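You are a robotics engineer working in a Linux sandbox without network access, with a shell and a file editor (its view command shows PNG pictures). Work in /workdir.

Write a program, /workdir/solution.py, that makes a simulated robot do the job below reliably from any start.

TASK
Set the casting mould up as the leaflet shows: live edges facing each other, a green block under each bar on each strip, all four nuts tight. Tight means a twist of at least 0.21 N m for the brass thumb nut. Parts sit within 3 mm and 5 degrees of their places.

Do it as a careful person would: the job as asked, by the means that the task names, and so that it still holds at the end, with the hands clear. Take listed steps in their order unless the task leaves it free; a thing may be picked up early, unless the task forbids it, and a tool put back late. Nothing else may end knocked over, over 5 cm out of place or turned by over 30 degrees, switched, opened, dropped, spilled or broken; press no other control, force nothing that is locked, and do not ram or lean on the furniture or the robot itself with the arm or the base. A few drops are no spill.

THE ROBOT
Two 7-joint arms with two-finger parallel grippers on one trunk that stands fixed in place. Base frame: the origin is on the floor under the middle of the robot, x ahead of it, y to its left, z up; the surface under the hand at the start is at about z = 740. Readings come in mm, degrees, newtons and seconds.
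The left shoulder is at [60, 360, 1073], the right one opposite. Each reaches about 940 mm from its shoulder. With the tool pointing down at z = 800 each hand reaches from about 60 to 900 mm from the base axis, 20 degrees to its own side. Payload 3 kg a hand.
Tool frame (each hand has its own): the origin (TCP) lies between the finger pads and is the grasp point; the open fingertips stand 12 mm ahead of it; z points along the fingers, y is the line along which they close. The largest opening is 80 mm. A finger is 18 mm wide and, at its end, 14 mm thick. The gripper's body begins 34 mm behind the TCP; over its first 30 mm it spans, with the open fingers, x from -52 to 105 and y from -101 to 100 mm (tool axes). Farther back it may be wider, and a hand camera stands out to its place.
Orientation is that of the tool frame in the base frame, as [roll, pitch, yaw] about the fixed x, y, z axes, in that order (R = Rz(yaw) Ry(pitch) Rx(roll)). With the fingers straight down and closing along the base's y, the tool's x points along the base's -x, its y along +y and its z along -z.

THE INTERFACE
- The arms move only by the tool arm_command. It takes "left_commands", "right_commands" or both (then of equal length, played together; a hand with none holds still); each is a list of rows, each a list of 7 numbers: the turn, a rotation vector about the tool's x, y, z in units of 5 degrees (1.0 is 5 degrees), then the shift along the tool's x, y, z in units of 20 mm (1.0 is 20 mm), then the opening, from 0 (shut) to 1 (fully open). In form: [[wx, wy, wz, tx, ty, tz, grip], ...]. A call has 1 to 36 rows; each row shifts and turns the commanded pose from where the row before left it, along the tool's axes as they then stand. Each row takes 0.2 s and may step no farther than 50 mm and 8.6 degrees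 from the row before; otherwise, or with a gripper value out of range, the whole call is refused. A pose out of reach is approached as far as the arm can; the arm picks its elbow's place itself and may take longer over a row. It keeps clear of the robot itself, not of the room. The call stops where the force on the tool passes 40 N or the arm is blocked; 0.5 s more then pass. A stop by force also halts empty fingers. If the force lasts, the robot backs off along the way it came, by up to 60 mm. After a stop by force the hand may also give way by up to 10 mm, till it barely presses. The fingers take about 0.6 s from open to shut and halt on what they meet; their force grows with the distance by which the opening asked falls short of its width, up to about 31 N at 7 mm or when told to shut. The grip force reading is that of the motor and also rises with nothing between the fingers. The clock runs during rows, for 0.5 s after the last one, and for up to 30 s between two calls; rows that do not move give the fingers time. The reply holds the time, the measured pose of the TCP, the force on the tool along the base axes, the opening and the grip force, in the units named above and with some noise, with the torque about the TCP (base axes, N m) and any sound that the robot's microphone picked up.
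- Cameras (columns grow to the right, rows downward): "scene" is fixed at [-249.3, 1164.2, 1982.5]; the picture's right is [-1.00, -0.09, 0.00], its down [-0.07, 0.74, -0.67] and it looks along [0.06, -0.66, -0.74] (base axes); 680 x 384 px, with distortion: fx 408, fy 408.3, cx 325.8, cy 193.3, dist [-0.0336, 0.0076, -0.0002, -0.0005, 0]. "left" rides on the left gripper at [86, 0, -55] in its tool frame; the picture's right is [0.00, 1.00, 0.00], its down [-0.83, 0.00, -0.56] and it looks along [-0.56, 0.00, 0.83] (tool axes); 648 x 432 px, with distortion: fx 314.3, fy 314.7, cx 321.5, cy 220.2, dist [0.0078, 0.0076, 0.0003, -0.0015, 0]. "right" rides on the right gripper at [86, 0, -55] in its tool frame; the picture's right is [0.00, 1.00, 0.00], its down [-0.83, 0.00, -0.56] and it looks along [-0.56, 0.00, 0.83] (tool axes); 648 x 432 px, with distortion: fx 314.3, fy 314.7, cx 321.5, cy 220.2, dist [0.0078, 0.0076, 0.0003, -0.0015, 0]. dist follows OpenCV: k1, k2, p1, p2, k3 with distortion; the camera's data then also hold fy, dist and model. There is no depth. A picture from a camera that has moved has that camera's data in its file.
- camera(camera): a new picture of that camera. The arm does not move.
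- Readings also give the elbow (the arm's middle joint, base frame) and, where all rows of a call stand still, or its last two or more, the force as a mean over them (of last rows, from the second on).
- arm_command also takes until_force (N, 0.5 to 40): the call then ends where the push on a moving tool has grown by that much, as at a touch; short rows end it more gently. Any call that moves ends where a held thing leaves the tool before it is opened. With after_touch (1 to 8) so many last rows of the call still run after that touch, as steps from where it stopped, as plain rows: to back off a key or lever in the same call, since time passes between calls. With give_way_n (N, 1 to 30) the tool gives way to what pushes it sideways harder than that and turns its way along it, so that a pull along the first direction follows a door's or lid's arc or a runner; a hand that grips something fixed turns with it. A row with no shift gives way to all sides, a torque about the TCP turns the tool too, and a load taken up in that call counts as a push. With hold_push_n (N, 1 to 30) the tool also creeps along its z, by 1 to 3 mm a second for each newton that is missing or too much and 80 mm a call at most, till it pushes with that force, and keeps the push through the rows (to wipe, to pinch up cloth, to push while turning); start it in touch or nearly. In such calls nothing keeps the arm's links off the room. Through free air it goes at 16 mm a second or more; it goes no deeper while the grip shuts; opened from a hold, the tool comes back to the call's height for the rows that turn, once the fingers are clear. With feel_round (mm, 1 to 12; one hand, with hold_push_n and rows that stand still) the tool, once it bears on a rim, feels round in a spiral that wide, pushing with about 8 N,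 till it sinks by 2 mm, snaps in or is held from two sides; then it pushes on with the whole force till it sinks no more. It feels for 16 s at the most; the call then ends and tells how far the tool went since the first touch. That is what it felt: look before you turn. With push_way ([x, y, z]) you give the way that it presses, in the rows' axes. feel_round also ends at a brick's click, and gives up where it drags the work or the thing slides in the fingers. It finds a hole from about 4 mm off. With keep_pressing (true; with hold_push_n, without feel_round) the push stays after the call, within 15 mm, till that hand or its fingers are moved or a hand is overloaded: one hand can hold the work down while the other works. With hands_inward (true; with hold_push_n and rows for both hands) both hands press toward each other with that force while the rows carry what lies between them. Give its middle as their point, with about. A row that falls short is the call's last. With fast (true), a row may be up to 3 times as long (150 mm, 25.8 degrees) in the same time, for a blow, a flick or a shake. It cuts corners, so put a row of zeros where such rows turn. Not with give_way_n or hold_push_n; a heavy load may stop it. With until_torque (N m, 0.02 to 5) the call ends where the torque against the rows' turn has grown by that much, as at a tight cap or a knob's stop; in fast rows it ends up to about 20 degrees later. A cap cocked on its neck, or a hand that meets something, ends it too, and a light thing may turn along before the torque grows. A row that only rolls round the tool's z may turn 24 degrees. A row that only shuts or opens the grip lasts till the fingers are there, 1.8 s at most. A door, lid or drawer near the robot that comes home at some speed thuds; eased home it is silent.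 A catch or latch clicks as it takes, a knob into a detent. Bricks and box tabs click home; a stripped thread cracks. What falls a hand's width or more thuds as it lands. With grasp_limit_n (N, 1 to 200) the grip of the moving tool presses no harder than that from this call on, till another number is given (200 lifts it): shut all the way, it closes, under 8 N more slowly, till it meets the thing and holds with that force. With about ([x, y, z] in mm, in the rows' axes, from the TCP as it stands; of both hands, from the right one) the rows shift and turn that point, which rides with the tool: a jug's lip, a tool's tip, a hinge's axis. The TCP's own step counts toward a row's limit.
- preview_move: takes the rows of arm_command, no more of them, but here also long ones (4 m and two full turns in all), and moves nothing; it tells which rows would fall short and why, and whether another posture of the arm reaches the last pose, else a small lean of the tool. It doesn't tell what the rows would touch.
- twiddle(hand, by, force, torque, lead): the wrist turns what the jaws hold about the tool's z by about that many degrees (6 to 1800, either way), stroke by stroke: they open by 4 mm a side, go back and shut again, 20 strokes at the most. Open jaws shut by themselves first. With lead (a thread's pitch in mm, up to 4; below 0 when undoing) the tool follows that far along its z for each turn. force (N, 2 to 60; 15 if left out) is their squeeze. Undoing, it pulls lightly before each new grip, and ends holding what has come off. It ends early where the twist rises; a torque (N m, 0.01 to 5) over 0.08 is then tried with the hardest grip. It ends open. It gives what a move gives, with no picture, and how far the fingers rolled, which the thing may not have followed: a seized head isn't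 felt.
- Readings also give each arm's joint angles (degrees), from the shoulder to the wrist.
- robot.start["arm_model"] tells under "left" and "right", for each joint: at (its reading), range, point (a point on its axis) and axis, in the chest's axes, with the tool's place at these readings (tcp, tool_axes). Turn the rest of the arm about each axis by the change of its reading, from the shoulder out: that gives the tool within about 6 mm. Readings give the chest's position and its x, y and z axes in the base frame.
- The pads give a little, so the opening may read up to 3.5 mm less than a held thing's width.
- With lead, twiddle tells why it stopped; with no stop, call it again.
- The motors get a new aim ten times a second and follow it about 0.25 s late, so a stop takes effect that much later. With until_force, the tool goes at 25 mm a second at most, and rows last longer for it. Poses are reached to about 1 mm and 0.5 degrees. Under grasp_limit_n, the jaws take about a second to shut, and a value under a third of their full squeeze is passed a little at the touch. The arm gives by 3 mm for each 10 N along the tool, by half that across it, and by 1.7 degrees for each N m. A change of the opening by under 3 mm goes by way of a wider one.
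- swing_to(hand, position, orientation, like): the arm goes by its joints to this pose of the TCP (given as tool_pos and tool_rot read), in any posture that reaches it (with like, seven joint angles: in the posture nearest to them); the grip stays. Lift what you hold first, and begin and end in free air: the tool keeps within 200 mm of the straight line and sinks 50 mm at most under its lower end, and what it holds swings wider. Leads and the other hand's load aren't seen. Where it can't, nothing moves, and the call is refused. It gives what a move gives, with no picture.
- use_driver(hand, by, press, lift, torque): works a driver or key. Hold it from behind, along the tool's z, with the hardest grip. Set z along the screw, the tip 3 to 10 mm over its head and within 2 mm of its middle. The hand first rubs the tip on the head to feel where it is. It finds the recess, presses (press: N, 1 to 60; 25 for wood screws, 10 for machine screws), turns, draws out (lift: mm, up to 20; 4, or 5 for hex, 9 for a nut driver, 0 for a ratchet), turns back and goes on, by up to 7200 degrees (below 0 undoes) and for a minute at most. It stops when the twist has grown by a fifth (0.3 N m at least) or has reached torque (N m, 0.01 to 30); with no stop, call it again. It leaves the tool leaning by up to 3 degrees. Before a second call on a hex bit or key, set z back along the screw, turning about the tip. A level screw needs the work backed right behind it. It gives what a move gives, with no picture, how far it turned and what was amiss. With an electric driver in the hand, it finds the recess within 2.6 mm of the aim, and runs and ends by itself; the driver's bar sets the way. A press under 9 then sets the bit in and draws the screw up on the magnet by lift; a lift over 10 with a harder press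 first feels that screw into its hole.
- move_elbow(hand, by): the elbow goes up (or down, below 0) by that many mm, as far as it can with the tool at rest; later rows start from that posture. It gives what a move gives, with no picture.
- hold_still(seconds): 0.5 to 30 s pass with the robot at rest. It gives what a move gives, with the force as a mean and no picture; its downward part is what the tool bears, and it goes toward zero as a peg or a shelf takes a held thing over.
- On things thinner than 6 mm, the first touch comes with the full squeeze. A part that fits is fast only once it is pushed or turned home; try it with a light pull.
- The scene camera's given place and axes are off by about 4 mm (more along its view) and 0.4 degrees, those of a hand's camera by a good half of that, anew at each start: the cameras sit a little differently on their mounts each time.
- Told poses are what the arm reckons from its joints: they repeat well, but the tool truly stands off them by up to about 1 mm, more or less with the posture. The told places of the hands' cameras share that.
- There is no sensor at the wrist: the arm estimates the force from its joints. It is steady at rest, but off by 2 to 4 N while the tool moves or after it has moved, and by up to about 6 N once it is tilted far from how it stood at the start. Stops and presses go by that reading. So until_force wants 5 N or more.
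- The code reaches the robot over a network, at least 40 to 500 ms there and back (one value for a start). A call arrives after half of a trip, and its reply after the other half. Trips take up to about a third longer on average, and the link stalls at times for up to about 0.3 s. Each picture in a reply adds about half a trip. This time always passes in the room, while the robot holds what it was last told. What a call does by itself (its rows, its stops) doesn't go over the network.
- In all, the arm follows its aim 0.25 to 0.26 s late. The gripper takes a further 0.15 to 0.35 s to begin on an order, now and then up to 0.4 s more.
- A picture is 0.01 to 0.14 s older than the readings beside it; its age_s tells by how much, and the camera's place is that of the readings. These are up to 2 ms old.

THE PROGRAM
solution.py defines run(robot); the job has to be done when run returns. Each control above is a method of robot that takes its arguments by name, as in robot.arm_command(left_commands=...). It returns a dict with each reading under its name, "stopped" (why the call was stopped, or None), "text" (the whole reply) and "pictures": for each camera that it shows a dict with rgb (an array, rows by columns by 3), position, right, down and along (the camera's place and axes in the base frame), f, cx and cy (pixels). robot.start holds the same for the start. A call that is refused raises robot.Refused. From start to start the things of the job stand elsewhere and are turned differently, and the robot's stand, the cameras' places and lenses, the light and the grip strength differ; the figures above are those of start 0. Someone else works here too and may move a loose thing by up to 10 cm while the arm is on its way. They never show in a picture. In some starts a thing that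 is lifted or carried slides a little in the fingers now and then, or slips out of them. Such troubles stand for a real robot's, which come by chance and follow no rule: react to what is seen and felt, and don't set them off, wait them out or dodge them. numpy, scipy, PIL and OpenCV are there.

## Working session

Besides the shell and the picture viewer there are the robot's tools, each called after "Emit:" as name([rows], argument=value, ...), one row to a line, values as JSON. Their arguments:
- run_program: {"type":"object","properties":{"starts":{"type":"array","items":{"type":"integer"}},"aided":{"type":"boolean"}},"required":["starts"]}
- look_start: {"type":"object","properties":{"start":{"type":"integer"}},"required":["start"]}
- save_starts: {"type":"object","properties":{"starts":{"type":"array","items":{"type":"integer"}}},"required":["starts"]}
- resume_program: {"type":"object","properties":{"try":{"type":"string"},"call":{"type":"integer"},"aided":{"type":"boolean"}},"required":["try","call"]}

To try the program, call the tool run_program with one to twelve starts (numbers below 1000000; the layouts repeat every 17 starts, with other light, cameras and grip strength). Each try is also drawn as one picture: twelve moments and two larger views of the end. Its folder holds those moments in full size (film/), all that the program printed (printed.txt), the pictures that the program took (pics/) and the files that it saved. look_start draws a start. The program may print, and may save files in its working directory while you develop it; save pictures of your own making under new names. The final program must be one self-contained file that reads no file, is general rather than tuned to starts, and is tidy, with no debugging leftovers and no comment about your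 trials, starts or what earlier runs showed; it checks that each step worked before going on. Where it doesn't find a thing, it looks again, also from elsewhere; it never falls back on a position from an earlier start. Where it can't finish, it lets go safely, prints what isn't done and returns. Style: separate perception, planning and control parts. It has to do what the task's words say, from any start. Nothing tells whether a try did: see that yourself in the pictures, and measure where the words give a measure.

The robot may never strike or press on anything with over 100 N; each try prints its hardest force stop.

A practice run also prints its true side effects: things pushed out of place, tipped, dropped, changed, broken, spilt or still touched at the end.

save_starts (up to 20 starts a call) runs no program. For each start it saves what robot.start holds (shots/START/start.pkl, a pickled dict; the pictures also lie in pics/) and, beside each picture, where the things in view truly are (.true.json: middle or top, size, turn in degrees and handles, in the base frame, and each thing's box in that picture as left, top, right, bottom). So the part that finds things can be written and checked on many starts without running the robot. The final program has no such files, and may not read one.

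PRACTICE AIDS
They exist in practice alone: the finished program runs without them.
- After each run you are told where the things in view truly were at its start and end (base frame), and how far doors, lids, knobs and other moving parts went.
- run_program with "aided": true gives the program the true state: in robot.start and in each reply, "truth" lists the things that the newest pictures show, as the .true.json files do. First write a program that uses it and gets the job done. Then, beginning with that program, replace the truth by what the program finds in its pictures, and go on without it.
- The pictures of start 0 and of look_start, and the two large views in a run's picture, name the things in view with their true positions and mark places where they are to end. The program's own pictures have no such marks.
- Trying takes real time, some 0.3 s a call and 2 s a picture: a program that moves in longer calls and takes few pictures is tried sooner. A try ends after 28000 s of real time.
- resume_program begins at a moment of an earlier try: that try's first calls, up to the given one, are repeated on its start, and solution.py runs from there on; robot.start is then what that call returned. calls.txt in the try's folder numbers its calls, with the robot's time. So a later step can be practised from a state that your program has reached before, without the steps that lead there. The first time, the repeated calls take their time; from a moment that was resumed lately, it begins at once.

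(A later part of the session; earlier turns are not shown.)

```bash
cd /workdir && sed -n 1,330p src/40_planning.py
```

```text
# ======================================================================================
# Planning, 1: the mould as the leaflet shows it, and what is known of the scene
# ======================================================================================

@dataclass(eq=False)
class Slot:
    """A part's place on the base. The part may first touch something `entry` mm above that place,
    and up to `safe` mm above it the fingers can let go without its toppling."""
    kind: str
    pose: np.ndarray
    entry: float
    safe: float


@dataclass(eq=False)
class Part:
    kind: str
    pose: np.ndarray
    slot: Slot = None
    run_down: bool = False
    tight: bool = False
    lost: bool = False


HALF_TURNS = (np.eye(4), turn(z=180))
STEPS = [
    [Slot(kind, half @ shift(0, 30.2, 12), 0.0, 7.0) for kind, half in zip(("yellow strip", "red strip"), HALF_TURNS)],
    [Slot("long wall", half @ shift(0, 56, 15), GROOVE_DEPTH, 7.5) for half in HALF_TURNS],
    [Slot("short wall", half @ shift(106, 0, 15) @ turn(z=90), 42.0, 20.0) for half in HALF_TURNS],
    [Slot("block", shift(x, math.copysign(33.6, y), 35), 0.0, 7.0) for x, y in STUDS],
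    [Slot("bar", half @ shift(STUD_X, 0, 52) @ turn(z=90), 30.0, 7.5) for half in HALF_TURNS],
    [Slot("nut", shift(x, y, 65.5), 18.0, 4.5) for x, y in STUDS],
]
THREAD_START = 8.3
NEEDED = collections.Counter(slot.kind for step in STEPS for slot in step)


def sits_right(base, part):
    """Whether a part is close enough to its slot, also for the parts that are to follow."""
    place = base @ part.slot.pose
    if part.kind in ROUND:
        return distance(place, part.pose) < 2.2 and min(tilt(part.pose), 180 - tilt(part.pose)) < 12
    error = min((pose_error(place, pose) for pose in symmetries(part.kind, part.pose)), key=np.linalg.norm)
    error[2] = max(error[2], error[2] / 2.5)
    limits = (1.7, 1.5, 1.8, 4.0, 1.0, 1.0) if part.kind.endswith("strip") else (2.2, 2.2, 1.8, 4.5, 1.0, 2.0)
    return bool((np.abs(error) < np.multiply(limits, (1, 1, 1, 1, 250 / SHAPES[part.kind].size[0], 1))).all())


class Scene:
    """Where the base, the parts and the obstacles are believed to be."""

    def __init__(self):
        self.base = None
        self.base_lost = False
        self.bench = None
        self.parts = []
        self.refused = []
        self.false_finds = []

    def things(self, *without):
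        base = [] if self.base is None else [("base", self.base)]
        return base + [(part.kind, part.pose) for part in self.parts if part not in without]

    def points(self, *without):
        clouds = [transform(pose, SHAPES[kind].skin) for kind, pose in self.things(*without)]
        return np.vstack(clouds + [self.bench.points if self.bench else np.zeros((0, 3))])

    def move_base(self, pose):
        for part in self.parts:
            if part.slot:
                part.pose = pose @ inverse(self.base) @ part.pose
        self.base = pose

    @staticmethod
    def grounded(kind, pose):
        """The pose moved onto the table or a board where it is fitted just beside or below that level."""
        if abs(lying_roll(kind, pose)) == 180 and not kind.endswith("strip"):
            pose = pose @ turn(y=180)
        bottom, roll = lowest(kind, pose), turn(x=lying_roll(kind, pose))
        for level in (TABLE_Z, TABLE_Z + BOARD_HEIGHT):
            if abs(bottom - level) < 4.0 or bottom < level == TABLE_Z:
                if kind not in ROUND and tilt(pose @ roll) < 3.0 and abs(pose[2, 0]) * SHAPES[kind].size[0] < 3.0:
                    pose = upright(pose @ roll) @ inverse(roll)
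                return raised(pose, level - lowest(kind, pose))
        return pose

    def open_slots(self, step):
        return [slot for slot in step if not any(part.slot is slot for part in self.parts)]

    def unfinished(self, step):
        return self.open_slots(step) + [part.slot for part in self.loose_nuts() if part.slot in step]

    def loose_nuts(self):
        return [part for part in self.parts if part.kind == "nut" and part.slot and not part.tight]

    def height_of(self, nut):
        return nut.pose[2, 3] - (self.base @ nut.slot.pose)[2, 3]

    def stud_of(self, part):
        """The slot of the stud whose thread holds this part, if there is one."""
        for slot in STEPS[-1] if part.kind == "nut" else ():
            offset = part.pose[:3, 3] - (self.base @ slot.pose)[:3, 3]
            if np.linalg.norm(offset[:2]) < 9.0 and -6.0 < offset[2] < THREAD_START + 4:
                return slot
        return None

    def is_due(self, nut):
        """Whether a nut is to be turned now. Alone on its bar it stops short, or it would lever the bar up."""
        on_bar = [part for part in self.parts if part.run_down and part.slot.pose[0, 3] == nut.slot.pose[0, 3]]
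        return not nut.tight and (not nut.run_down or len(on_bar) == 2)

    def is_covered(self, part):
        """Whether a part of a later step is in place, so that this one must stay as it is."""
        rank = {slot: i for i, step in enumerate(STEPS) for slot in step}
        return any(other.slot and rank[other.slot] > rank[part.slot] for other in self.parts)

    def was_refused(self, side, pose):
        return any(side == tried_side and distance(tried, pose) < 12 and angle_between(tried, pose) < 10
                   for tried_side, tried in self.refused)

    def missing(self):
        return NEEDED - collections.Counter(part.kind for part in self.parts)


# ======================================================================================
# Planning, 2: reach, clearance and routes
# ======================================================================================

SHOULDERS = {"left": np.array([60.0, 360.0, 1073.0]), "right": np.array([60.0, -360.0, 1073.0])}
OTHER_SIDE = {"left": "right", "right": "left"}
MIDDLE_TWIST = {"left": -45.0, "right": 45.0}
UPPER_ARM, FOREARM = 326.6, 392.8
REACH = (203.0, 712.0)
MOST_SWIVEL = 50.0
CAMERA = shift(86, 0, -55) @ turn(y=-34.2) @ turn(z=90)


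def wrist_distance(side, pose):
    """How far the wrist joint is from the shoulder when the tool has this pose."""
    axis = pose[:3, 2]
    flange = pose[:3, 3] - 207.0 * axis - SHOULDERS[side]
    return float(np.linalg.norm(flange - 88.0 * unit(flange - (flange @ axis) * axis)))


def wrist_swivel(side, pose):
    """About how far the forearm must turn about its own axis to give the tool its sideways lean.
    This grows without bound as the tool comes in line with the forearm."""
    axis = pose[:3, 2]
    flange = pose[:3, 3] - 207.0 * axis - SHOULDERS[side]
    wrist = flange - 88.0 * unit(flange - (flange @ axis) * axis)
    outward, span = unit(wrist * (1, 1, 0)), np.linalg.norm(wrist)
    corner = math.acos(np.clip((FOREARM ** 2 + span ** 2 - UPPER_ARM ** 2) / (2 * FOREARM * span), -1, 1))
    bend = 78.0 + math.degrees(math.asin(wrist[2] / span) - corner - math.atan2(axis @ outward, -axis[2]))
    sideways = math.degrees(math.asin(abs(axis[0] * outward[1] - axis[1] * outward[0])))
    return 180.0 if bend < -22 else math.degrees(math.atan2(max(0.0, sideways - 3), max(1.0, bend + 8)))


def azimuth(side, point):
    return math.degrees(math.atan2(point[1] - SHOULDERS[side][1], point[0] - SHOULDERS[side][0]))


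def twist_and_lean(side, pose, near=0.0):
    """The wrist's twist from the middle of its range, and the tool's lean in the arm's plane."""
    relative = turn(z=-azimuth(side, pose[:3, 3])) @ pose @ DOWN
    level = upright(relative)
    twist = near + wrap(heading(level) - MIDDLE_TWIST[side] - near)
    return np.r_[twist, rotation_vector(relative @ inverse(level))[:2]]


def tool_pose(side, point, twist, lean_x=0.0, lean_y=0.0):
    return (shift(*point) @ turn(z=azimuth(side, point)) @ turn(lean_x, lean_y)
            @ turn(z=twist + MIDDLE_TWIST[side]) @ DOWN)


def within_reach(side, pose):
    """The pose, shifted toward or away from the shoulder as far as the arm needs."""
    outward = unit((pose[:3, 3] - SHOULDERS[side]) * (1, 1, 0))
    for _ in range(4):
        span = wrist_distance(side, pose)
        pose = shift(*(outward * (np.clip(span, *REACH) - span))) @ pose
    return pose


def posture_cost(side, pose, headroom=0.0):
    """How awkward a tool pose is for an arm, which must also be able to rise from it."""
    spans = [wrist_distance(side, raised(pose, height)) for height in (0.0, headroom)]
    lean = tilt(pose @ DOWN)
    if min(spans) < REACH[0] or max(spans) > REACH[1] or lean > 56:
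        return math.inf
    swivel = wrist_swivel(side, pose)
    twist = abs(twist_and_lean(side, pose)[0]) + 0.7 * swivel
    if swivel > MOST_SWIVEL or twist > 150:
        return math.inf
    return (0.3 * lean + 0.1 * swivel + 0.01 * twist + 0.15 * max(0.0, twist - 95) + 0.005 * spans[0]
            + 0.1 * max(0.0, spans[0] - 670) + 0.1 * max(0.0, 240 - spans[0]))


def reach_cost(scene, side, pose, headroom=0.0):
    return math.inf if scene.was_refused(side, pose) else posture_cost(side, pose, headroom)


def hand_boxes(opening, load=None):
    """The gripper as boxes in the tool frame, with the box around a held (kind, pose)."""
    boxes = [finger_boxes(opening), HAND_BOXES]
    if load:
        corners = transform(load[1], np.vstack([solid.corners for solid in SHAPES[load[0]].solids]))
        low, high = corners.min(axis=0), corners.max(axis=0)
        boxes.append(np.r_[(low + high) / 2, (high - low) / 2][None])
    return np.vstack(boxes)


def clearance(points, boxes, pose, stretch=1.0):
    """The least gap between the boxes and the points or the table; gaps along z count `stretch` times."""
    corners = transform(pose, box_corners(boxes).reshape(-1, 3))
    low, high = corners.min(axis=0), corners.max(axis=0)
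    near = transform(inverse(pose), points[((points > low - 20) & (points < high + 20)).all(axis=1)])
    gaps = (np.abs(near[:, None] - boxes[:, :3]) - boxes[:, 3:]) * (1.0, 1.0, stretch)
    return min(gaps.max(axis=2).min(initial=20.0), stretch * (low[2] - TABLE_Z))


def route(points, side, start, twist, goal, boxes):
    """Poses that lead straight up, across at the lowest height that is clear, and straight down."""
    first, last = twist_and_lean(side, start, twist), twist_and_lean(side, goal)
    swing = azimuth(side, goal[:3, 3]) - azimuth(side, start[:3, 3])
    count = 1 + int(max(distance(start, goal) / 44, math.hypot(last[0] - first[0] + swing, *(last - first)[1:]) / 7.8))
    steady = max(MOST_SWIVEL, wrist_swivel(side, start)) + 10
    for height in (0, 820, 845, 870, 900, 940, 990, 1050, 1110):
        a, b = (raised(pose, max(0.0, height - pose[2, 3]))[:3, 3] for pose in (start, goal))
        across = [within_reach(side, tool_pose(side, a + (b - a) * share, *(first + (last - first) * share)))
                  for share in np.linspace(0, 1, count + 1)]
        if all(clearance(points, boxes, pose) > 12 and wrist_swivel(side, pose) < steady for pose in across):
            rise, sink = ([within_reach(side, raised(pose, z)) for z in np.arange(40, top[2] - pose[2, 3] - 10, 40)]
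                          for pose, top in ((start, a), (goal, b)))
            path = [start] + rise + across + sink[::-1] + [goal]
            return [pose for before, pose in zip(path, path[1:])
                    if pose is goal or distance(before, pose) + angle_between(before, pose) > 0.2]
    return None


def viewpoints(scene, side, target, distances):
    """The tool poses from which a hand's camera has the target in the middle, as (cost, pose)."""
    points, boxes, found = scene.points(), hand_boxes(FULL_OPENING), []
    for (rank, span), yaw, lean in itertools.product(enumerate(distances), range(0, 360, 30), (8, -14, 28)):
        pose = turn(z=yaw) @ turn(y=lean) @ DOWN
        pose = shift(*(target - transform(pose @ CAMERA, (0, 0, span)))) @ pose
        cost = reach_cost(scene, side, pose)
        if cost < math.inf and clearance(points, boxes, pose) > 15:
            hidden = hidden_by(scene.things(), (target + 14 * UP)[None], (pose @ CAMERA)[:3, 3], 0.0)[0]
            found.append((cost + 4 * rank + 15 * hidden, pose))
    return found


def next_viewpoint(candidates, target, taken, near, apart):
    """The handiest viewpoint, close to the `near` poses, that is `apart` degrees from those taken."""
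    def sight(pose):
        return unit((pose @ CAMERA)[:3, 3] - target)

    def cost(candidate):
        base_cost, pose = candidate
        gap = min((math.degrees(math.acos(min(1.0, sight(pose) @ sight(other)))) for other in taken), default=apart)
        return base_cost + 2 * max(0.0, apart - gap) + sum(0.04 * angle_between(pose, other) for other in near)

    return min(candidates, key=cost)[1] if candidates else None


# ======================================================================================
# Planning, 3: how to hold a part and where to take it
# ======================================================================================

# For each kind: the height of the pads' middle on the part, how far the TCP may stand off from it,
# and how far along the part it may be toward the camera's side; the better choices come first.
GRIPS = {
    "long wall": (16.0, (7.0,), (24, 0, -24, 48, -48, 72, -72)),
    "short wall": (16.0, (7.0,), (0, 15, -15, 30, -30)),
    "red strip": (0.0, (5.0, 10.5, 14.0), (22, 34, 8, -8, -24, 50, -40)),
    "yellow strip": (0.0, (5.0, 10.5, 14.0), (22, 34, 8, -8, -24, 50, -40)),
    "bar": (0.0, (7.7,), (10, 0, -15, 30, -30)),
    "block": (0.0, (10.0, 5.0, 14.0), (0,)),
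    "nut": (2.5, (6.0, 10.5), (0,)),
}
NUT_WIDTH = 27.5
LEVEL_ENOUGH = 6.0
RELEASE_PLAY = 8.0
MEETING_HEIGHT = 940.0


@dataclass(eq=False)
class Hold:
    """The tool's pose in the part's frame, and the part's width between the pads.
    `roll` tells from which side the fingers come, as `lying_roll` does."""
    pose: np.ndarray
    width: float
    cost: float = 0.0
    roll: int = 0

    @property
    def pitch(self):
        return tilt(self.pose @ DOWN)


@dataclass
class Goal:
    """A pose of a part at which it is taken or left: in a slot, in the other hand's `relay` hold, or neither."""
    pose: np.ndarray
    cost: float = 0.0
    slot: Slot = None
    opening: float = 0.0
    relay: Hold = None


@dataclass
class Transfer:
    part: Part
    side: str
    hold: Hold
    source: Goal
    goal: Goal

    @property
    def cost(self):
        return self.hold.cost + self.source.cost + self.goal.cost

    @property
    def grasp(self):
        return self.source.pose @ self.hold.pose


def section(kind, x):
    """Two opposite corners of a part's cross-section where fingers at x would touch it."""
```

```bash
cd /workdir && sed -n 331,580p src/40_planning.py; cat src/50_arm.py
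```

```text
    half = SHAPES[kind].size / 2
    if kind.endswith("strip"):
        return np.array([(x, np.interp(np.linspace(x - 9, x + 9, 7), *SHAPES[kind].live_edge.T).min(), -half[2]), (x, *half[1:])])
    return np.array([(x, *-half[1:]), (x, *half[1:])])


def hold_at(kind, roll, way, offset, pitch, standoff, lean=0.0):
    """A hold that is `offset` mm from the part's middle toward the camera's side, which `way` gives."""
    corners = transform(turn(x=-roll), section(kind, -way * offset))
    low, high = corners.min(axis=0), corners.max(axis=0)
    level = max(high[2] - 9, low[2] + 8) if roll else GRIPS[kind][0]
    pose = (turn(x=roll) @ shift(low[0], (low[1] + high[1]) / 2, level) @ turn(z=90 - 90 * way) @ turn(y=pitch)
            @ shift(z=standoff) @ turn(x=lean) @ DOWN)
    return Hold(pose, NUT_WIDTH if kind == "nut" else high[1] - low[1], 0.05 * abs(pitch) + abs(lean), roll)


@functools.cache
def holds(kind, roll=0):
    """All the holds on a part, the best first."""
    _, standoffs, offsets = GRIPS[kind]
    pitches = range(-120, 121, 15) if kind in ROUND else (0, -12, 12, -24, 24)
    ways = (1,) if len(symmetries(kind, np.eye(4))) > 1 and not roll else (1, -1)
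    if roll:
        end = int(SHAPES[kind].size[0] / 2 - 9)
        standoffs, offsets, pitches = (7.0, 9.5), sorted(np.linspace(-end, end, 9), key=abs), (0, -14, 14)
    found = []
    for (i, standoff), (j, offset), pitch, way, lean in itertools.product(
            enumerate(standoffs), enumerate(offsets), pitches, ways, (0, -5, 5) if roll else (0,)):
        found.append(hold_at(kind, roll, way, offset, pitch, standoff, lean))
        found[-1].cost += 2.0 * i + 1.5 * j
    return sorted(found, key=lambda hold: hold.cost)


@functools.cache
def end_holds(kind, roll):
    """Holds near an end of a long part, with the hand leaning outward, that leave room for the other hand."""
    offsets = (40,) if kind == "short wall" else (50, 75)
    return [hold_at(kind, roll, way, offset, -10, 7.0 if roll else GRIPS[kind][1][0]) for offset in offsets for way in (1, -1)]


def symmetries(kind, pose):
    """The poses in which a part looks the same and the fingers can close level on it."""
    if kind not in ROUND:
        return [pose @ half for half in HALF_TURNS[:2 if kind in ("bar", "short wall") else 1]]
    if kind == "block" and pose[2, 2] < 0:
        pose = pose @ turn(y=180)
    if min(tilt(pose), 180 - tilt(pose)) < LEVEL_ENOUGH:
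        level = upright(pose) @ turn(y=180 * (pose[2, 2] < 0))
        return [level @ turn(z=angle) for angle in np.arange(0, 360, 22.5)]
    pose = pose @ turn(z=math.degrees(math.atan2(pose[2, 1], pose[2, 0])))
    return [pose @ half @ over for half in HALF_TURNS for over in (np.eye(4), turn(y=180))[:2 if kind == "block" else 1]]


def best_goal(scene, points, side, hold, goals, plays, limit=math.inf):
    """The goal at which the hand has most ease and room, with the fingers open by one of the plays."""
    best = None
    for cost, goal in sorted(((g.cost + reach_cost(scene, side, g.pose @ hold.pose, 35.0), g) for g in goals),
                             key=lambda option: option[0]):
        if cost >= limit:
            break
        tool = goal.pose @ hold.pose
        on_ribs = scene.bench.is_ribbed(tool[:2, 3]) and tool[2, 3] - 12 < TABLE_Z + BOARD_HEIGHT + RIB_HEIGHT
        for rank, play in enumerate(plays):
            gap = clearance(points, hand_boxes(hold.width + play), tool, stretch=3.0)
            total = cost + 1.5 * rank + 1.5 * max(0.0, 6 - gap) + 6 * on_ribs
            if gap > 1.5 and total < limit:
                best, limit = replace(goal, cost=total, opening=hold.width + play), total
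    return best


def slot_goals(scene, kind, slots, hold):
    if kind == "nut" and hold.pitch > LEVEL_ENOUGH:
        return []
    return [Goal(pose, slot=slot) for slot in slots if slot.kind == kind
            for pose in symmetries(kind, scene.base @ slot.pose)]


def backed(tool, height):
    """The tool pose drawn up and out of a grasp, with neither finger moving toward the part."""
    return shift(*(height * unit(UP - tool[2, 1] * tool[:3, 1]))) @ tool


def seated_tool(kind, pose, hold):
    """The tool pose that brings a held part to a pose. A nut is to turn about the tool's axis,
    so for it the tool stands plumb."""
    tool = pose @ hold.pose
    if kind == "nut":
        tool = upright(tool @ DOWN) @ DOWN
        collar = (0, 0, -SHAPES[kind].size[2] / 2)
        tool[:3, 3] += transform(pose, collar) - transform(tool @ inverse(hold.pose), collar)
    return tool


def source_goals(part):
    """The poses in which to take a part; a wall may also be tipped a little by the closing fingers."""
    if lying_roll(part.kind, part.pose):
        return [Goal(part.pose)]
    sources = [Goal(pose) for pose in symmetries(part.kind, part.pose)]
    if part.kind.endswith("wall"):
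        top = shift(z=GRIPS[part.kind][0])
        sources += [Goal(source.pose @ top @ turn(x=tip) @ inverse(top), 8.0 + abs(tip))
                    for source in sources for tip in (-7, 7, -14, 14)]
    return sources


def plan_transfer(scene, part, choices, goals_for, sides):
    """The cheapest way to take a part, by one of the holds, to one of the goals that `goals_for(side, hold)` gives."""
    around, with_part = scene.points(part), scene.points()
    sources = source_goals(part)
    best, limit = None, math.inf
    for hold, side in itertools.product(choices, sides):
        goals = goals_for(side, hold) if hold.cost < limit else []
        source = goals and best_goal(scene, with_part, side, hold, sources, (16.0, 10.0, 6.0), limit - hold.cost)
        goal = source and best_goal(scene, around, side, hold, goals, (RELEASE_PLAY,), limit - hold.cost - source.cost)
        if goal:
            best = Transfer(part, side, hold, source, goal)
            limit = best.cost
    return best


def plan_regrip(scene, nut):
    """The arm and the tool pose for taking hold of a nut that is on its stud."""
    tools = [pose @ holds("nut")[0].pose for pose in symmetries("nut", nut.pose)]
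    cost, side, tool = min(((reach_cost(scene, side, tool, 35.0), side, tool) for side in SHOULDERS for tool in tools),
                           key=lambda option: option[0])
    return (side, tool) if cost < math.inf else None


def relay_approach(tool):
    """The poses by which a hand comes to a part in the other hand: from its own side, then along its fingers."""
    back = tool @ shift(z=-55)
    return [shift(*(110 * unit(tool[:3, 0] * (1, 1, 0)))) @ back, back, tool]


@functools.cache
def meetings(kind, side, hold):
    """Poses in the air at which the other hand can take a fallen part over, a quarter turn nearer upright.
    The two hands stand in a V, each on its own side and with its camera outward."""
    way, roll = math.copysign(1, hold.pose[0, 0]), hold.roll - int(math.copysign(90, hold.roll))
    relay = next(relay for relay in end_holds(kind, roll) if relay.pose[0, 0] * way < 0)
    options = []
    for x, y, yaw, share in itertools.product(range(400, 611, 70), range(-220, 221, 110), (-36, -20, 20, 36), (0.5, 0.41, 0.59)):
        pose = (shift(x, y, MEETING_HEIGHT) @ turn(z=yaw + math.copysign(90, way * SHOULDERS[side][1]))
                @ turn(x=-(hold.roll + share * (roll - hold.roll))))
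        giver, taker = (max(posture_cost(arm, tool) for tool in relay_approach(pose @ grip.pose)[::2])
                        for arm, grip in ((side, hold), (OTHER_SIDE[side], relay)))
        if giver + taker < math.inf:
            options.append((giver + taker, Goal(pose, taker, relay=relay)))
    return [goal for _, goal in sorted(options, key=lambda option: option[0])]


def meeting_goals(scene, part, side, hold):
    """The handiest meetings that leave the other hand room, rather beside the mould than above it."""
    points, boxes = scene.points(part), hand_boxes(FULL_OPENING)

    def is_open(goal):
        return all(clearance(points, boxes, tool) > 15 and not scene.was_refused(OTHER_SIDE[side], tool)
                   for tool in relay_approach(goal.pose @ goal.relay.pose))

    return [replace(goal, cost=goal.cost + 0.04 * max(0.0, 200 - np.linalg.norm((goal.pose - scene.base)[:2, 3])))
            for goal in itertools.islice(filter(is_open, meetings(part.kind, side, hold)), 12)]


def plan_direct(scene, part, slots, sides=SHOULDERS):
    """A transfer straight to a slot or, for a fallen part, into the other hand."""
    roll = lying_roll(part.kind, part.pose)
    if roll:
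        return plan_transfer(scene, part, end_holds(part.kind, roll), functools.partial(meeting_goals, scene, part), sides)
    return plan_transfer(scene, part, holds(part.kind), lambda side, hold: slot_goals(scene, part.kind, slots, hold), sides)


def free_spots(scene, part, roll=0):
    """Poses in which a part can rest on its own on the mat or a flat board, the roomiest first."""
    bench, plan = scene.bench, scene.bench.plan
    length, width, height = np.abs(turn(x=roll)[:3, :3]) @ SHAPES[part.kind].size
    free = bench.room & ~plan.cover(scene.things(part), 0)
    spine = np.linspace(-1, 1, 9) * (length - width) / 2
    spots = []
    for level, yaw in itertools.product((TABLE_Z, TABLE_Z + BOARD_HEIGHT), range(0, 1 if part.kind in ROUND else 360, 45)):
        room = plan.cell * cv2.distanceTransform((free & (bench.height == level)).astype(np.uint8), cv2.DIST_L2, 3)
        cells = np.round(np.outer(spine, turn(z=yaw)[:2, 0]) / plan.cell).astype(int)
        gaps = np.min([np.roll(room, (-y, -x), (0, 1)) for x, y in cells], axis=0) - width / 2
        merit = np.minimum(gaps, 40) - 0.05 * np.linalg.norm(plan.xy - scene.base[:2, 3], axis=2) + 100
        merit[gaps < 6] = 0
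        for _ in range(10 if part.kind in ROUND else 3):
            cell = np.unravel_index(merit.argmax(), merit.shape)
            if merit[cell] > 0:
                spots.append((merit[cell], shift(*plan.xy[cell], level + height / 2) @ turn(z=yaw) @ turn(x=-roll)))
                merit[np.linalg.norm(plan.xy - plan.xy[cell], axis=2) < 50] = 0
    return [pose for _, pose in sorted(spots, key=lambda spot: -spot[0])]


def staging_goals(scene, part, slots, spots):
    """Where and how to let go of a part so that it comes to rest on a spot, ready for a direct transfer."""
    goals, start, usable = [], part.pose, 0
    leans = (0, -14, 14, -27, 27) if part.kind in ROUND else (0,)
    if part.kind == "nut" and tilt(start) > 110:
        leans = (-90, 90, -100, 100)
    for spot in spots:
        part.pose = spot
        onward = usable < 5 and plan_direct(scene, part, slots)
        if onward:
            usable += 1
            for pose, lean in itertools.product([spot] if lying_roll(part.kind, spot) else symmetries(part.kind, spot), leans):
                pose = pose @ turn(y=lean)
                pose = raised(pose, lowest(part.kind, spot) - lowest(part.kind, pose))
                goals.append(Goal(pose, onward.cost + 0.5 * abs(abs(lean) - abs(leans[0]))))
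    part.pose = start
    return goals


def plan_staging(scene, part, slots, sides):
    roll = lying_roll(part.kind, part.pose)
    goals = staging_goals(scene, part, slots, free_spots(scene, part, roll))
    return plan_transfer(scene, part, holds(part.kind, roll), lambda side, hold: goals, sides)


def plan_next(scene, parts, slots, sides=SHOULDERS):
    """The next transfer for one of the parts: a direct one, or else one to a free spot."""
    for planner in (plan_direct, plan_staging):
        options = [transfer for transfer in (planner(scene, part, slots, sides) for part in parts) if transfer]
        if options:
            return min(options, key=lambda transfer: transfer.cost)
    return None


def plan_onward(scene, side, part, hold, slots):
    """The next goal on the way to a slot for a part that is in the hand."""
    goals = meeting_goals(scene, part, side, hold) if hold.roll else slot_goals(scene, part.kind, slots, hold)
    return best_goal(scene, scene.points(part), side, hold, goals, (RELEASE_PLAY,)) or plan_put_down(scene, side, part, hold)


def plan_put_down(scene, side, part, hold):
    """Where to leave a part that is in the hand: ready for its slot if that can be, else anywhere free."""
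    points, spots = scene.points(part), free_spots(scene, part, hold.roll)

    def best_of(goals):
        return best_goal(scene, points, side, hold, goals, (RELEASE_PLAY,))

    if part.kind not in ROUND:
        spots = [spot for spot in spots if best_of([Goal(spot)])][:12]
    slots = [slot for step in STEPS for slot in scene.open_slots(step)]
    return best_of(staging_goals(scene, part, slots, spots)) or best_of([Goal(spot) for spot in spots])

# ======================================================================================
# Control, 1: one arm with its gripper and camera
# ======================================================================================

TOUCH = 7.0
STRONGEST_GRIP = 200.0


class Trouble(Exception):
    """A step didn't go as planned."""


class NoWay(Trouble):
    """A move is out of reach or blocked; nothing has moved."""


def rows_between(poses, grip, step=48.0, angle=8.3):
    """Rows of arm_command that lead through the poses, from the first one on."""
    rows = []
    for start, end in zip(poses, poses[1:]):
        twist = rotation_vector(inverse(start) @ end)
        count = max(1, math.ceil(max(distance(start, end) / step, np.linalg.norm(twist) / angle)))
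        for i in range(count):
            axes = (start @ turn(*(twist * i / count)))[:3, :3]
            rows.append([*(twist / count / 5), *(axes.T @ (end[:3, 3] - start[:3, 3]) / count / 20), grip])
    return np.array(rows).tolist()


def roll_rows(angle, pace, grip):
    count = max(1, math.ceil(abs(angle) / pace))
    return [[0, 0, angle / count / 5, 0, 0, 0, grip]] * count


class Arm:
    """`pose` is where the tool is measured to be, `aim` where it was last sent.
    `load` is the part between the fingers and `hold` how they hold it."""

    def __init__(self, robot, side):
        self.robot, self.side = robot, side
        self.mount = Mount()
        self.grip = 1.0
        self.load, self.hold = None, None
        self.read(robot.start)
        self.aim = self.pose

    def read(self, reply):
        self.pose = shift(*reply[f"{self.side}_tool_pos"])
        self.pose[:3, :3] = Rotation.from_euler("xyz", reply[f"{self.side}_tool_rot"], degrees=True).as_matrix()
        self.force = np.array(reply[f"{self.side}_force"], float)
        self.torque = np.array(reply[f"{self.side}_torque"], float)
        self.width = reply[f"{self.side}_width"]
        self.joints = np.array(reply[f"{self.side}_joint angles"], float)
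        self.stopped = reply.get("stopped")
        self.short = "out of reach" in reply.get("text", "")
        if self.load:
            self.load.pose = self.pose @ inverse(self.hold.pose)

    @property
    def wound(self):
        """How far the last joint stands from the middle of its range, anticlockwise from above."""
        return (self.joints[6] + 45.0) * (1 if self.side == "left" else -1)

    @property
    def twist(self):
        return twist_and_lean(self.side, self.aim, self.wound)[0]

    @property
    def contorted(self):
        """Whether the elbow or the forearm has swung far round, or the tool has not followed its aim."""
        return abs(self.joints[2]) > 115 or abs(self.joints[4]) > 110 or distance(self.aim, self.pose) > 6.0

    @property
    def boxes(self):
        return hand_boxes(self.width, self.load and (self.load.kind, inverse(self.hold.pose)))

    def send(self, rows, end, **options):
        """Play the rows, which end at the given pose; False if something stopped the arm."""
        for first in range(0, len(rows), 36):
            self.read(self.robot.arm_command(**{f"{self.side}_commands": rows[first:first + 36]}, **options))
            if self.stopped:
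                break
        self.aim = self.pose if self.stopped else end
        return not self.stopped

    def move(self, *poses, step=48.0, rest=0, **options):
        rows = rows_between([self.aim, *poses] + [poses[-1]] * rest, self.grip, step)
        return self.send(rows, poses[-1], **options)

    def glide(self, *poses):
        """Move through free air and come to rest."""
        if not self.move(*poses, rest=1):
            raise Trouble(f"the {self.side} arm was stopped: {self.stopped}")
        if distance(self.aim, self.pose) > 6.0 or angle_between(self.aim, self.pose) > 4.0:
            raise Trouble(f"the {self.side} arm fell short")
        if not self.short:
            position = self.pose[:3, 3] + np.clip(self.aim[:3, 3] - self.pose[:3, 3], -0.7, 0.7)
            self.aim = turn(*np.clip(rotation_vector(self.aim @ inverse(self.pose)), -0.35, 0.35)) @ self.pose
            self.aim[:3, 3] = position

    def swing(self, pose):
        """Go by the joints to a pose high in the air, with the elbow up and the wrist unwound."""
        angles = Rotation.from_matrix(pose[:3, :3]).as_euler("xyz", degrees=True)
        posture = [-azimuth(self.side, pose[:3, 3]), -15, 0, 135, 0, 60, 0]
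        self.read(self.robot.swing_to(hand=self.side, position=pose[:3, 3].tolist(), orientation=angles.tolist(),
                                      like=posture))
        self.aim = self.pose

    def reaches(self, *poses):
        samples = poses[::-4][::-1]
        rows = rows_between([self.aim, *samples], self.grip, 400.0, 60.0)
        return "every row is in reach" in self.robot.preview_move(**{f"{self.side}_commands": rows})["text"]

    def lower(self, goal, gently=8.0):
        """Go straight to the goal, slowly at the end, unless something is touched first.
        Returns how far above the goal the tool stands."""
        back = self.aim[:3, 3] - goal[:3, 3]
        near = shift(*(unit(back) * min(gently, np.linalg.norm(back)))) @ goal
        rows = rows_between([self.aim, near], self.grip, 5.0) + rows_between([near, goal], self.grip, 2.0)
        self.send(rows, goal, until_force=TOUCH)
        return self.pose[2, 3] - goal[2, 3]

    def press_along(self, pose, force):
        """Slide level to above the pose while pressing down, so that a part can drop into its seat."""
        level = raised(pose, self.aim[2, 3] - pose[2, 3])
        self.move(level, step=1.0, rest=2, hold_push_n=force, push_way=(self.aim[:3, :3].T @ -UP).tolist())
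        self.aim = raised(self.aim, self.pose[2, 3] - self.aim[2, 3])

    def roll(self, angle, pace=23.0, **options):
        """Turn about the tool's own axis, by at most `pace` degrees a row; False if stopped."""
        return self.send(roll_rows(angle, pace, self.grip), self.aim @ turn(z=angle), **options)

    def regrip(self, width, angle, drop, force):
        """Open to a width, roll by an angle, go down by `drop` and shut again."""
        grip, self.grip = width / FULL_OPENING, 0.0
        rows = [[0] * 6 + [grip], *roll_rows(angle, 23.0, grip), [0] * 5 + [drop / 20, grip], [0] * 6 + [grip], [0] * 7]
        return self.send(rows, self.aim @ turn(z=angle) @ shift(z=drop), grasp_limit_n=force)

    def open_to(self, width):
        self.load = None
        self.grip = float(np.clip(width / FULL_OPENING, 0.0, 1.0))
        self.move(self.aim)

    def close(self, force=STRONGEST_GRIP):
        self.grip = 0.0
        self.move(self.aim, grasp_limit_n=force)

    def holds_width(self, width):
        return -5.0 < self.width - width < 3.5

    def take(self, part, pose, hold):
        """Shut the fingers on a part that has this pose; they centre it between them."""
        self.close()
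        if not self.holds_width(hold.width):
            raise Trouble(f"the fingers missed a {part.kind}")
        taken = inverse(pose) @ self.pose
        self.load, self.hold = part, replace(hold, pose=taken @ shift(y=(inverse(taken) @ hold.pose)[1, 3]))

    def look(self):
        picture = self.robot.camera(camera=self.side)["pictures"][self.side]
        return View(picture, self.pose, self.width, self.mount)
```

```bash
cd /workdir && cat src/60_skills.py
```

```text
# ======================================================================================
# Control, 2: moving about, and taking the pictures that perception needs
# ======================================================================================

PARKING = {side: shift(400, 520 * way, 1080) @ DOWN for side, way in (("left", 1), ("right", -1))}
BENCH_AREA = (180, -660), (1100, 860)
# Rounds of camera places over the bench: arm, x, y, and how far the camera is leant toward straight down.
SURVEYS = [
    [("left", 380, 520, 20), ("left", 600, 520, 10), ("left", 600, 200, 10), ("left", 380, 200, 20),
     ("right", 380, -330, 20), ("right", 600, -330, 10), ("right", 600, 20, 10), ("right", 380, 20, 20)],
    [("left", 420, 660, 26), ("left", 620, 620, 10), ("left", 660, 340, 8), ("left", 420, 340, 26),
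     ("right", 420, -440, 26), ("right", 660, -400, 8), ("right", 620, -100, 10), ("right", 420, -100, 26)],
]
SURVEY_HEIGHT = 1130.0
SWING_HEIGHT = 1020.0


class Workplace:
    """The two arms and the scene that they share."""

    def __init__(self, robot):
        self.arms = {side: Arm(robot, side) for side in SHOULDERS}
        self.scene = Scene()

    def travel(self, arm, goal, then=None):
        """Bring an arm to a pose, with the other one out of the way unless it offers a part.
        `then` must be in reach from there."""
        other = self.arms[OTHER_SIDE[arm.side]]
        if not other.load and goal is not PARKING[arm.side]:
            self.park(other)
        if arm.contorted:
            self.unwind(arm)
        path = route(self.scene.points(arm.load), arm.side, arm.aim, arm.twist, goal, arm.boxes)
        if not path or not arm.reaches(*path, *([] if then is None else [then])):
            self.scene.refused.append((arm.side, goal if then is None else then))
            raise NoWay(f"the {arm.side} arm has no way to its goal")
        arm.glide(*path)

    def try_travel(self, arm, goal):
        try:
            self.travel(arm, goal)
        except NoWay:
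            return False
        return True

    @staticmethod
    def unwind(arm):
        """Rise well clear of the bench and take up the usual posture again."""
        arm.move(raised(arm.aim, max(0.0, SWING_HEIGHT - arm.pose[2, 3])), step=25.0)
        if arm.pose[2, 3] < SWING_HEIGHT - 90:
            raise Trouble(f"the {arm.side} arm can't rise")
        arm.swing(shift(*np.clip(arm.pose[:2, 3], 420, 560)[:1], arm.pose[1, 3], SWING_HEIGHT + 40) @ DOWN)

    def park(self, arm):
        if distance(arm.aim, PARKING[arm.side]) > 5.0:
            self.travel(arm, PARKING[arm.side])

    def views_of(self, arm, target, distances, count, apart, taken=(), toward=()):
        """Pictures of a point from directions that are well apart."""
        candidates, taken, views = viewpoints(self.scene, arm.side, target, distances), list(taken), []
        for _ in range(count + 4):
            if len(views) == count or not candidates:
                break
            pose = next_viewpoint(candidates, target, taken, [arm.aim, *toward], apart)
            candidates = [candidate for candidate in candidates if candidate[1] is not pose]
            if self.try_travel(arm, pose):
                taken.append(pose)
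                views.append(arm.look())
        return views

    def nearest_arm(self, point):
        """The arm that is at work if it can look at the point, else the one on that side."""
        def remoteness(arm):
            parked = distance(arm.aim, PARKING[arm.side]) < 5.0
            return max(650.0, np.linalg.norm((point - SHOULDERS[arm.side])[:2])) + 100 * parked
        return min(self.arms.values(), key=remoteness)

    def survey(self, places):
        views = []
        for side, x, y, lean in places:
            pose = turn(y=lean) @ DOWN
            pose = within_reach(side, shift(*((x, y, SURVEY_HEIGHT) - (pose @ CAMERA)[:3, 3])) @ pose)
            if self.try_travel(self.arms[side], pose):
                views.append(self.arms[side].look())
        return views

    def explore(self):
        """Find the base, calibrate both cameras on it, and find the parts and the obstacles."""
        scene, views = self.scene, []
        for places in SURVEYS:
            views += self.survey(places)
            if scene.base is None and not self.find_base(views):
                continue
            self.find_missing(views, Plan(*BENCH_AREA, 3.0))
            scene.bench = Bench(views, Plan(*BENCH_AREA, 4.0), scene.things())
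            if not scene.missing():
                return
        if scene.base is None:
            raise Trouble("the base is not in sight")

    def find_base(self, views):
        scene = self.scene
        for fit in search("base", views, Plan(*BENCH_AREA, 5.0), [], 2, levels=(TABLE_Z,)):
            scene.base = raised(fit.pose, TABLE_Z + PLATE - fit.pose[2, 3]) @ turn(z=180 * (fit.pose[0, 1] < 0))
            scene.bench = Bench(views, Plan(*BENCH_AREA, 4.0), scene.things())
            if all(self.calibrate(self.arms[side]) for side in ("right", "left")):
                return True
        scene.base = None
        return False

    def calibrate(self, arm):
        """Fit the camera's seat on the hand to pictures of the base from all round."""
        views = self.views_of(arm, self.scene.base[:3, 3], (270, 320), 3, 38.0)
        fit = fit_shape("base", self.scene.base, views, (5, 5, 0.6, 0.05, 0.05, 3), 8.0, mount=arm.mount)
        arm.mount.calibrated = fit.support > 0.4
        if arm.mount.calibrated:
            self.scene.base = fit.pose
        else:
            arm.mount.correction = np.eye(4)
        return arm.mount.calibrated

    def find_missing(self, views, plan, thorough=False):
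        """Search the views for parts that the scene lacks; thoroughly, also fallen over or on the mould."""
        scene = self.scene
        levels = (TABLE_Z, TABLE_Z + BOARD_HEIGHT)
        if thorough:
            levels += tuple(TABLE_Z + PLATE + z for z in (0, 24, 36, 58))
        for kind in ("long wall", "short wall", "red strip", "yellow strip", "bar", "block", "nut"):
            if scene.missing()[kind]:
                for fit in search(kind, views, plan, scene.things(), scene.missing()[kind], levels, thorough):
                    doubted = any(distance(fit.pose, pose) < 25 for pose in scene.false_finds)
                    if fit.score > (FAIR_SCORE if thorough and not doubted else SURE_SCORE.get(kind, FAIR_SCORE + 0.1 * doubted)):
                        scene.parts.append(Part(kind, scene.grounded(kind, fit.pose)))

    def find_again(self, part):
        """Look for a part that is not where it was thought to be: around there, then everywhere."""
        scene, point = self.scene, np.r_[part.pose[:2, 3], TABLE_Z + 20]
        scene.parts.remove(part)
        scene.false_finds.append(part.pose)
        views = self.views_of(self.nearest_arm(point), point, (320, 260), 3, 35.0)
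        if views:
            self.track_base(views)
            self.find_missing(views, Plan(point[:2] - 270, point[:2] + 270, 3.0), thorough=True)
        if scene.missing()[part.kind]:
            self.look_everywhere()

    def look_everywhere(self):
        views = []
        for places in SURVEYS:
            if self.scene.missing():
                views += self.survey(places)
                self.find_missing(views, Plan(*BENCH_AREA, 3.0), thorough=True)

    def look_again(self, part):
        """Take a fresh, close look at a part."""
        self.update(part, self.views_of(self.nearest_arm(part.pose[:3, 3]), part.pose[:3, 3], (220, 280, 340), 2, 35.0))

    def update(self, part, views):
        scene = self.scene
        if (np.abs(transform(inverse(scene.base), part.pose[:3, 3])[:2]) < SHAPES["base"].size[:2] / 2).all():
            self.require_base(views)
        fit = confirm(part.kind, part.pose, views, scene.things(part))
        if not fit:
            part.slot, part.lost = None, True
            raise Trouble(f"a {part.kind} is not where it was")
        part.pose = scene.grounded(part.kind, fit.pose)

    def track_base(self, views):
        """Update the base's pose, and with it that of the parts on it; False if it doesn't show there."""
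        scene = self.scene
        for play in (3.0, 9.0):
            fit = fit_shape("base", scene.base, views, (play, play, 0.5, 0.05, 0.05, play / 2), play, scene.things()[1:])
            if fit.support > 0.45:
                scene.move_base(fit.pose)
                return True
        return False

    def require_base(self, views):
        if not self.track_base(views):
            self.scene.base_lost = True
            raise Trouble("the base doesn't show where it was")

    def find_base_again(self):
        """Look for the base, with all that is on it, around where it last was."""
        scene, last = self.scene, self.scene.base
        views = self.views_of(self.nearest_arm(last[:3, 3]), last[:3, 3], (380, 330), 3, 30.0)
        load = [(part.kind, inverse(last) @ part.pose) for part in scene.parts if part.slot]
        fit = search_laden_base(last, load, views)
        if not fit:
            raise Trouble("the base is not in sight")
        scene.move_base(fit.pose)
        scene.base_lost = False

    def inspect(self):
        """Look at the mould and free the slots of parts that don't sit right."""
        scene = self.scene
        views = self.views_of(self.nearest_arm(scene.base[:3, 3]), scene.base[:3, 3] + 20 * UP, (250, 300), 2, 42.0)
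        self.require_base(views)
        for part in [part for part in scene.parts if part.slot and part.kind != "nut"]:
            fit = confirm(part.kind, part.pose, views, scene.things(part))
            if fit:
                part.pose = fit.pose
            if scene.is_covered(part):
                continue
            if not fit or not sits_right(scene.base, part):
                print(f"a {part.kind} doesn't sit right")
                part.slot = None


# ======================================================================================
# Control, 3: taking, seating and tightening parts
# ======================================================================================

THREAD_PITCH = 1.25
SNUG = 1.0
NUT_FACET, STROKE = 45.0, 270.0
LIGHT_GRIP = 9.0
SEARCH_RINGS = [(-radius * math.cos(angle), -radius * math.sin(angle), 0.4 * (i % 3 - 1)) for radius, count in ((1.7, 6), (2.8, 9))
                for i, angle in enumerate((np.arange(count) + 0.5) * 2 * np.pi / count)]


class Handler:
    """What the hands do with a part."""

    def __init__(self, workplace):
        self.place, self.scene = workplace, workplace.scene

    def look_closely(self, transfer):
        """See the part from the side and from right above its grasp."""
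        arm, part = self.place.arms[transfer.side], transfer.part
        above = within_reach(arm.side, raised(transfer.grasp, 62.0))
        distances = (170, 220) if part.kind in ROUND else (230, 280)
        views = self.place.views_of(arm, part.pose[:3, 3], distances, 1, 25.0, taken=[above], toward=[above])
        self.place.travel(arm, above, then=transfer.grasp)
        views.append(arm.look())
        self.place.update(part, views)
        if self.scene.stud_of(part):
            raise Trouble("a nut turns out to be on a stud")

    def pick(self, transfer):
        arm, part, grasp = self.place.arms[transfer.side], transfer.part, transfer.grasp
        arm.open_to(transfer.source.opening)
        if distance(arm.aim, grasp) > 90 or angle_between(arm.aim, grasp) > 10:
            self.place.travel(arm, within_reach(arm.side, raised(grasp, 62.0)), then=grasp)
        arm.glide(backed(grasp, 35.0))
        if arm.lower(grasp) > 2.5:
            self.scene.refused.append((arm.side, grasp))
            raise Trouble(f"the hand met something on its way down to a {part.kind}")
        arm.take(part, transfer.source.pose, transfer.hold)
        if not arm.move(raised(arm.aim, 12.0), raised(arm.aim, 35.0), step=12.0):
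            raise Trouble(f"lifting a {part.kind} failed: {arm.stopped}")

    def hand_over(self, giver, meeting):
        """Pass the held part to the other hand, and return that hand."""
        part, taker = giver.load, self.place.arms[OTHER_SIDE[giver.side]]
        self.place.travel(giver, meeting.pose @ giver.hold.pose)
        aside, back, tool = relay_approach(part.pose @ meeting.relay.pose)
        self.place.travel(taker, aside, then=tool)
        taker.grip = (meeting.relay.width + 24) / FULL_OPENING
        taker.glide(back)
        fit = fit_shape(part.kind, part.pose, [taker.look()], (3, 3, 3, 1.5, 2, 2), 7.0)
        pose = fit.pose if fit.support > 0.4 else part.pose
        tool = pose @ meeting.relay.pose
        taker.glide(tool @ shift(z=-25))
        if not taker.move(tool, step=5.0, until_force=TOUCH):
            raise Trouble(f"the {taker.side} hand met something on its way to a {part.kind}")
        taker.take(part, pose, meeting.relay)
        self.withdraw(giver)
        return taker

    def withdraw(self, arm):
        """Leave the part to the other hand."""
        arm.open_to(min(FULL_OPENING, arm.width + 24))
        arm.glide(*relay_approach(arm.aim)[1::-1])
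        arm.grip = 1.0
        self.place.park(arm)

    def check_hold(self, arm, view):
        """Measure how the part lies in the fingers now."""
        part = arm.load
        fit = fit_held(part.kind, part.pose, view, [("base", self.scene.base)])
        if not arm.holds_width(arm.hold.width) or fit.score < 0.3:
            raise Trouble(f"a {part.kind} is not in the fingers as it should be")
        part.pose, arm.hold = fit.pose, replace(arm.hold, pose=inverse(fit.pose) @ arm.pose)

    def aim_at(self, arm, slot, seat):
        """The tool pose that puts the held part at `seat` (on the base), by a fresh picture of both."""
        view = arm.look()
        self.check_hold(arm, view)
        self.place.require_base([view])
        tool = seated_tool(slot.kind, self.scene.base @ seat, arm.hold)
        points = self.scene.points(arm.load)
        if not slot_goals(self.scene, slot.kind, [slot], arm.hold) or clearance(
                points, hand_boxes(arm.hold.width + RELEASE_PLAY), tool, stretch=3.0) < -2.0:
            raise Trouble(f"a {slot.kind} has slid too far in the fingers")
        return tool

    def seat(self, arm, goal):
        """Carry the held part to its slot and work it in."""
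        slot, scene = goal.slot, self.scene
        seat = inverse(scene.base) @ goal.pose
        depth = THREAD_START if slot.kind == "nut" else 0.0
        tool = goal.pose @ arm.hold.pose
        over_studs = scene.base[2, 3] + STUD_TOP + 14 - lowest(slot.kind, goal.pose)
        self.place.travel(arm, within_reach(arm.side, raised(tool, over_studs)), then=tool)
        tool = self.aim_at(arm, slot, seat)
        close = max(slot.entry + 8, 38.0 if slot.kind == "long wall" else 22.0)
        if over_studs > close + 10:
            arm.glide(raised(tool, arm.aim[2, 3] - tool[2, 3]), raised(tool, close))
            tool = self.aim_at(arm, slot, seat)
        if slot.kind == "long wall":
            outward = shift(*(2.0 * goal.pose[:3, 1]))
            arm.glide(raised(outward @ tool, close))
            arm.lower(raised(outward @ tool, slot.entry + 3.5), gently=0.0)
        if arm.aim[2, 3] - tool[2, 3] < close + 15:
            arm.move(raised(tool, arm.aim[2, 3] - tool[2, 3]))
        self.work_in(arm, slot, raised(tool, depth))
        part = arm.load
        part.slot = slot
        part.pose = raised(scene.base @ seat, depth)
        arm.load = None
        if slot.kind == "nut":
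            arm.close(LIGHT_GRIP)
            self.screw(arm, part)
        self.let_go(arm)

    def work_in(self, arm, slot, tool):
        """Lower the part; where it rides on an edge, rub it round under a light push till it drops in.
        A part that stays just above its place is left to settle, and to be judged by eye."""
        slack = 3.5 if slot.kind == "nut" else 1.5
        free = arm.torque
        gap = arm.lower(raised(tool, -1.0), gently=12.0 if slot.entry < 20 else slot.entry + 4) - 1.0
        riding_end = math.copysign(1.0, np.cross(UP, arm.torque - free) @ tool[:3, 0])
        lengthwise = [(-2.8 * riding_end, 0.0, 0.0)] if slot.kind == "long wall" else []
        centre, steps = tool, iter(lengthwise + SEARCH_RINGS if slot.entry else ())
        while gap > slack and arm.holds_width(arm.hold.width):
            step = next(steps, None)
            if step is None:
                break
            arm.press_along(shift(*(centre[:3, :2] @ step[:2] * (1, 1, 0))) @ centre @ turn(z=step[2]), TOUCH)
            before, gap = gap, arm.pose[2, 3] - tool[2, 3]
            if gap > slack and before - gap > 3.5:
                centre, steps = raised(arm.aim, -gap), iter(SEARCH_RINGS)
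                gap = arm.lower(raised(centre, -1.0), gently=12.0) - 1.0
        if gap > slot.safe or not arm.holds_width(arm.hold.width):
            raise Trouble(f"a {slot.kind} won't go into its place")
        if gap > slack:
            arm.move(raised(centre, gap))

    def screw(self, arm, nut):
        """Run a held nut down its stud and, if the bar's other end is held too, draw it tight."""
        while self.scene.height_of(nut) > SNUG + 0.05:
            self.stroke(arm, nut, LIGHT_GRIP, (self.scene.height_of(nut) - SNUG) * 360 / THREAD_PITCH)
        nut.run_down = True
        if self.scene.is_due(nut):
            self.draw_tight(arm, nut)

    def stroke(self, arm, nut, force, most, pace=23.0):
        """Turn a nut by up to `most` degrees, after a fresh grip if the wrist has little way left."""
        if arm.twist < 40.0 - STROKE / 2:
            back = NUT_FACET * math.floor((STROKE / 2 + 3 - arm.twist) / NUT_FACET)
            arm.regrip(NUT_WIDTH + 10, -back, arm.aim[2, 3] - (nut.pose @ holds("nut")[0].pose)[2, 3], force)
        start = arm.twist
        if arm.stopped or not arm.holds_width(NUT_WIDTH) or not arm.roll(min(most, start + STROKE / 2), pace):
            raise Trouble("the fingers have lost a nut on its stud")
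        nut.pose = raised(nut.pose, (arm.twist - start) * THREAD_PITCH / 360)

    def draw_tight(self, arm, nut):
        """Turn a nut with the firmest grip till its knurls have twice forced the fingers apart.
        That takes a twist of the grip force times the length of a flat: 0.3 N m or more."""
        arm.close()
        narrowest, slips = arm.width, 0
        while slips < 2:
            if self.scene.height_of(nut) < -3.0:
                raise Trouble("a nut doesn't get tight")
            self.stroke(arm, nut, STRONGEST_GRIP, 2 * NUT_FACET / 3, pace=7.5)
            slipped = arm.width > narrowest + 0.6
            narrowest, slips = arm.width if slipped else min(narrowest, arm.width), slips + slipped
        nut.tight = True

    def resume_nut(self, nut):
        """Take hold of a nut that is loose on its stud and go on turning it."""
        scene = self.scene
        self.place.look_again(nut)
        if scene.stud_of(nut) is not nut.slot:
            nut.slot, nut.run_down = None, False
            raise Trouble("a nut is not on its stud")
        seat, height = scene.base @ nut.slot.pose, scene.height_of(nut)
        nut.pose = raised(seat, np.clip(height, -0.5, THREAD_START))
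        regrip = plan_regrip(scene, nut)
        if not regrip:
            scene.refused.clear()
            raise Trouble("a nut is out of reach")
        arm, tool = self.place.arms[regrip[0]], regrip[1]
        self.place.travel(arm, raised(tool, 35.0), then=tool)
        self.place.track_base([arm.look()])
        arm.open_to(44.0)
        arm.lower(shift(*(scene.base @ nut.slot.pose - seat)[:3, 3]) @ tool)
        arm.close(LIGHT_GRIP)
        if nut.run_down and height < SNUG + 2.0:
            self.draw_tight(arm, nut)
        else:
            self.screw(arm, nut)
        self.let_go(arm)

    def put_down(self, arm, goal):
        """Set the held part down on a free spot."""
        part = arm.load
        tool = goal.pose @ arm.hold.pose
        self.place.travel(arm, within_reach(arm.side, raised(tool, 25.0)), then=tool)
        arm.lower(raised(tool, -3.0))
        level = lowest(part.kind, goal.pose)
        rest = upright(part.pose) if tilt(part.pose) < 45 else part.pose
        self.let_go(arm)
        part.pose = raised(rest, level - lowest(part.kind, rest))

    def let_go(self, arm):
        """Open a little and rise clear."""
        arm.open_to(min(FULL_OPENING, arm.width + RELEASE_PLAY + 1))
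        arm.move(backed(arm.aim, 15.0), within_reach(arm.side, backed(arm.aim, 50.0)), step=18.0)
        arm.grip = 1.0
```

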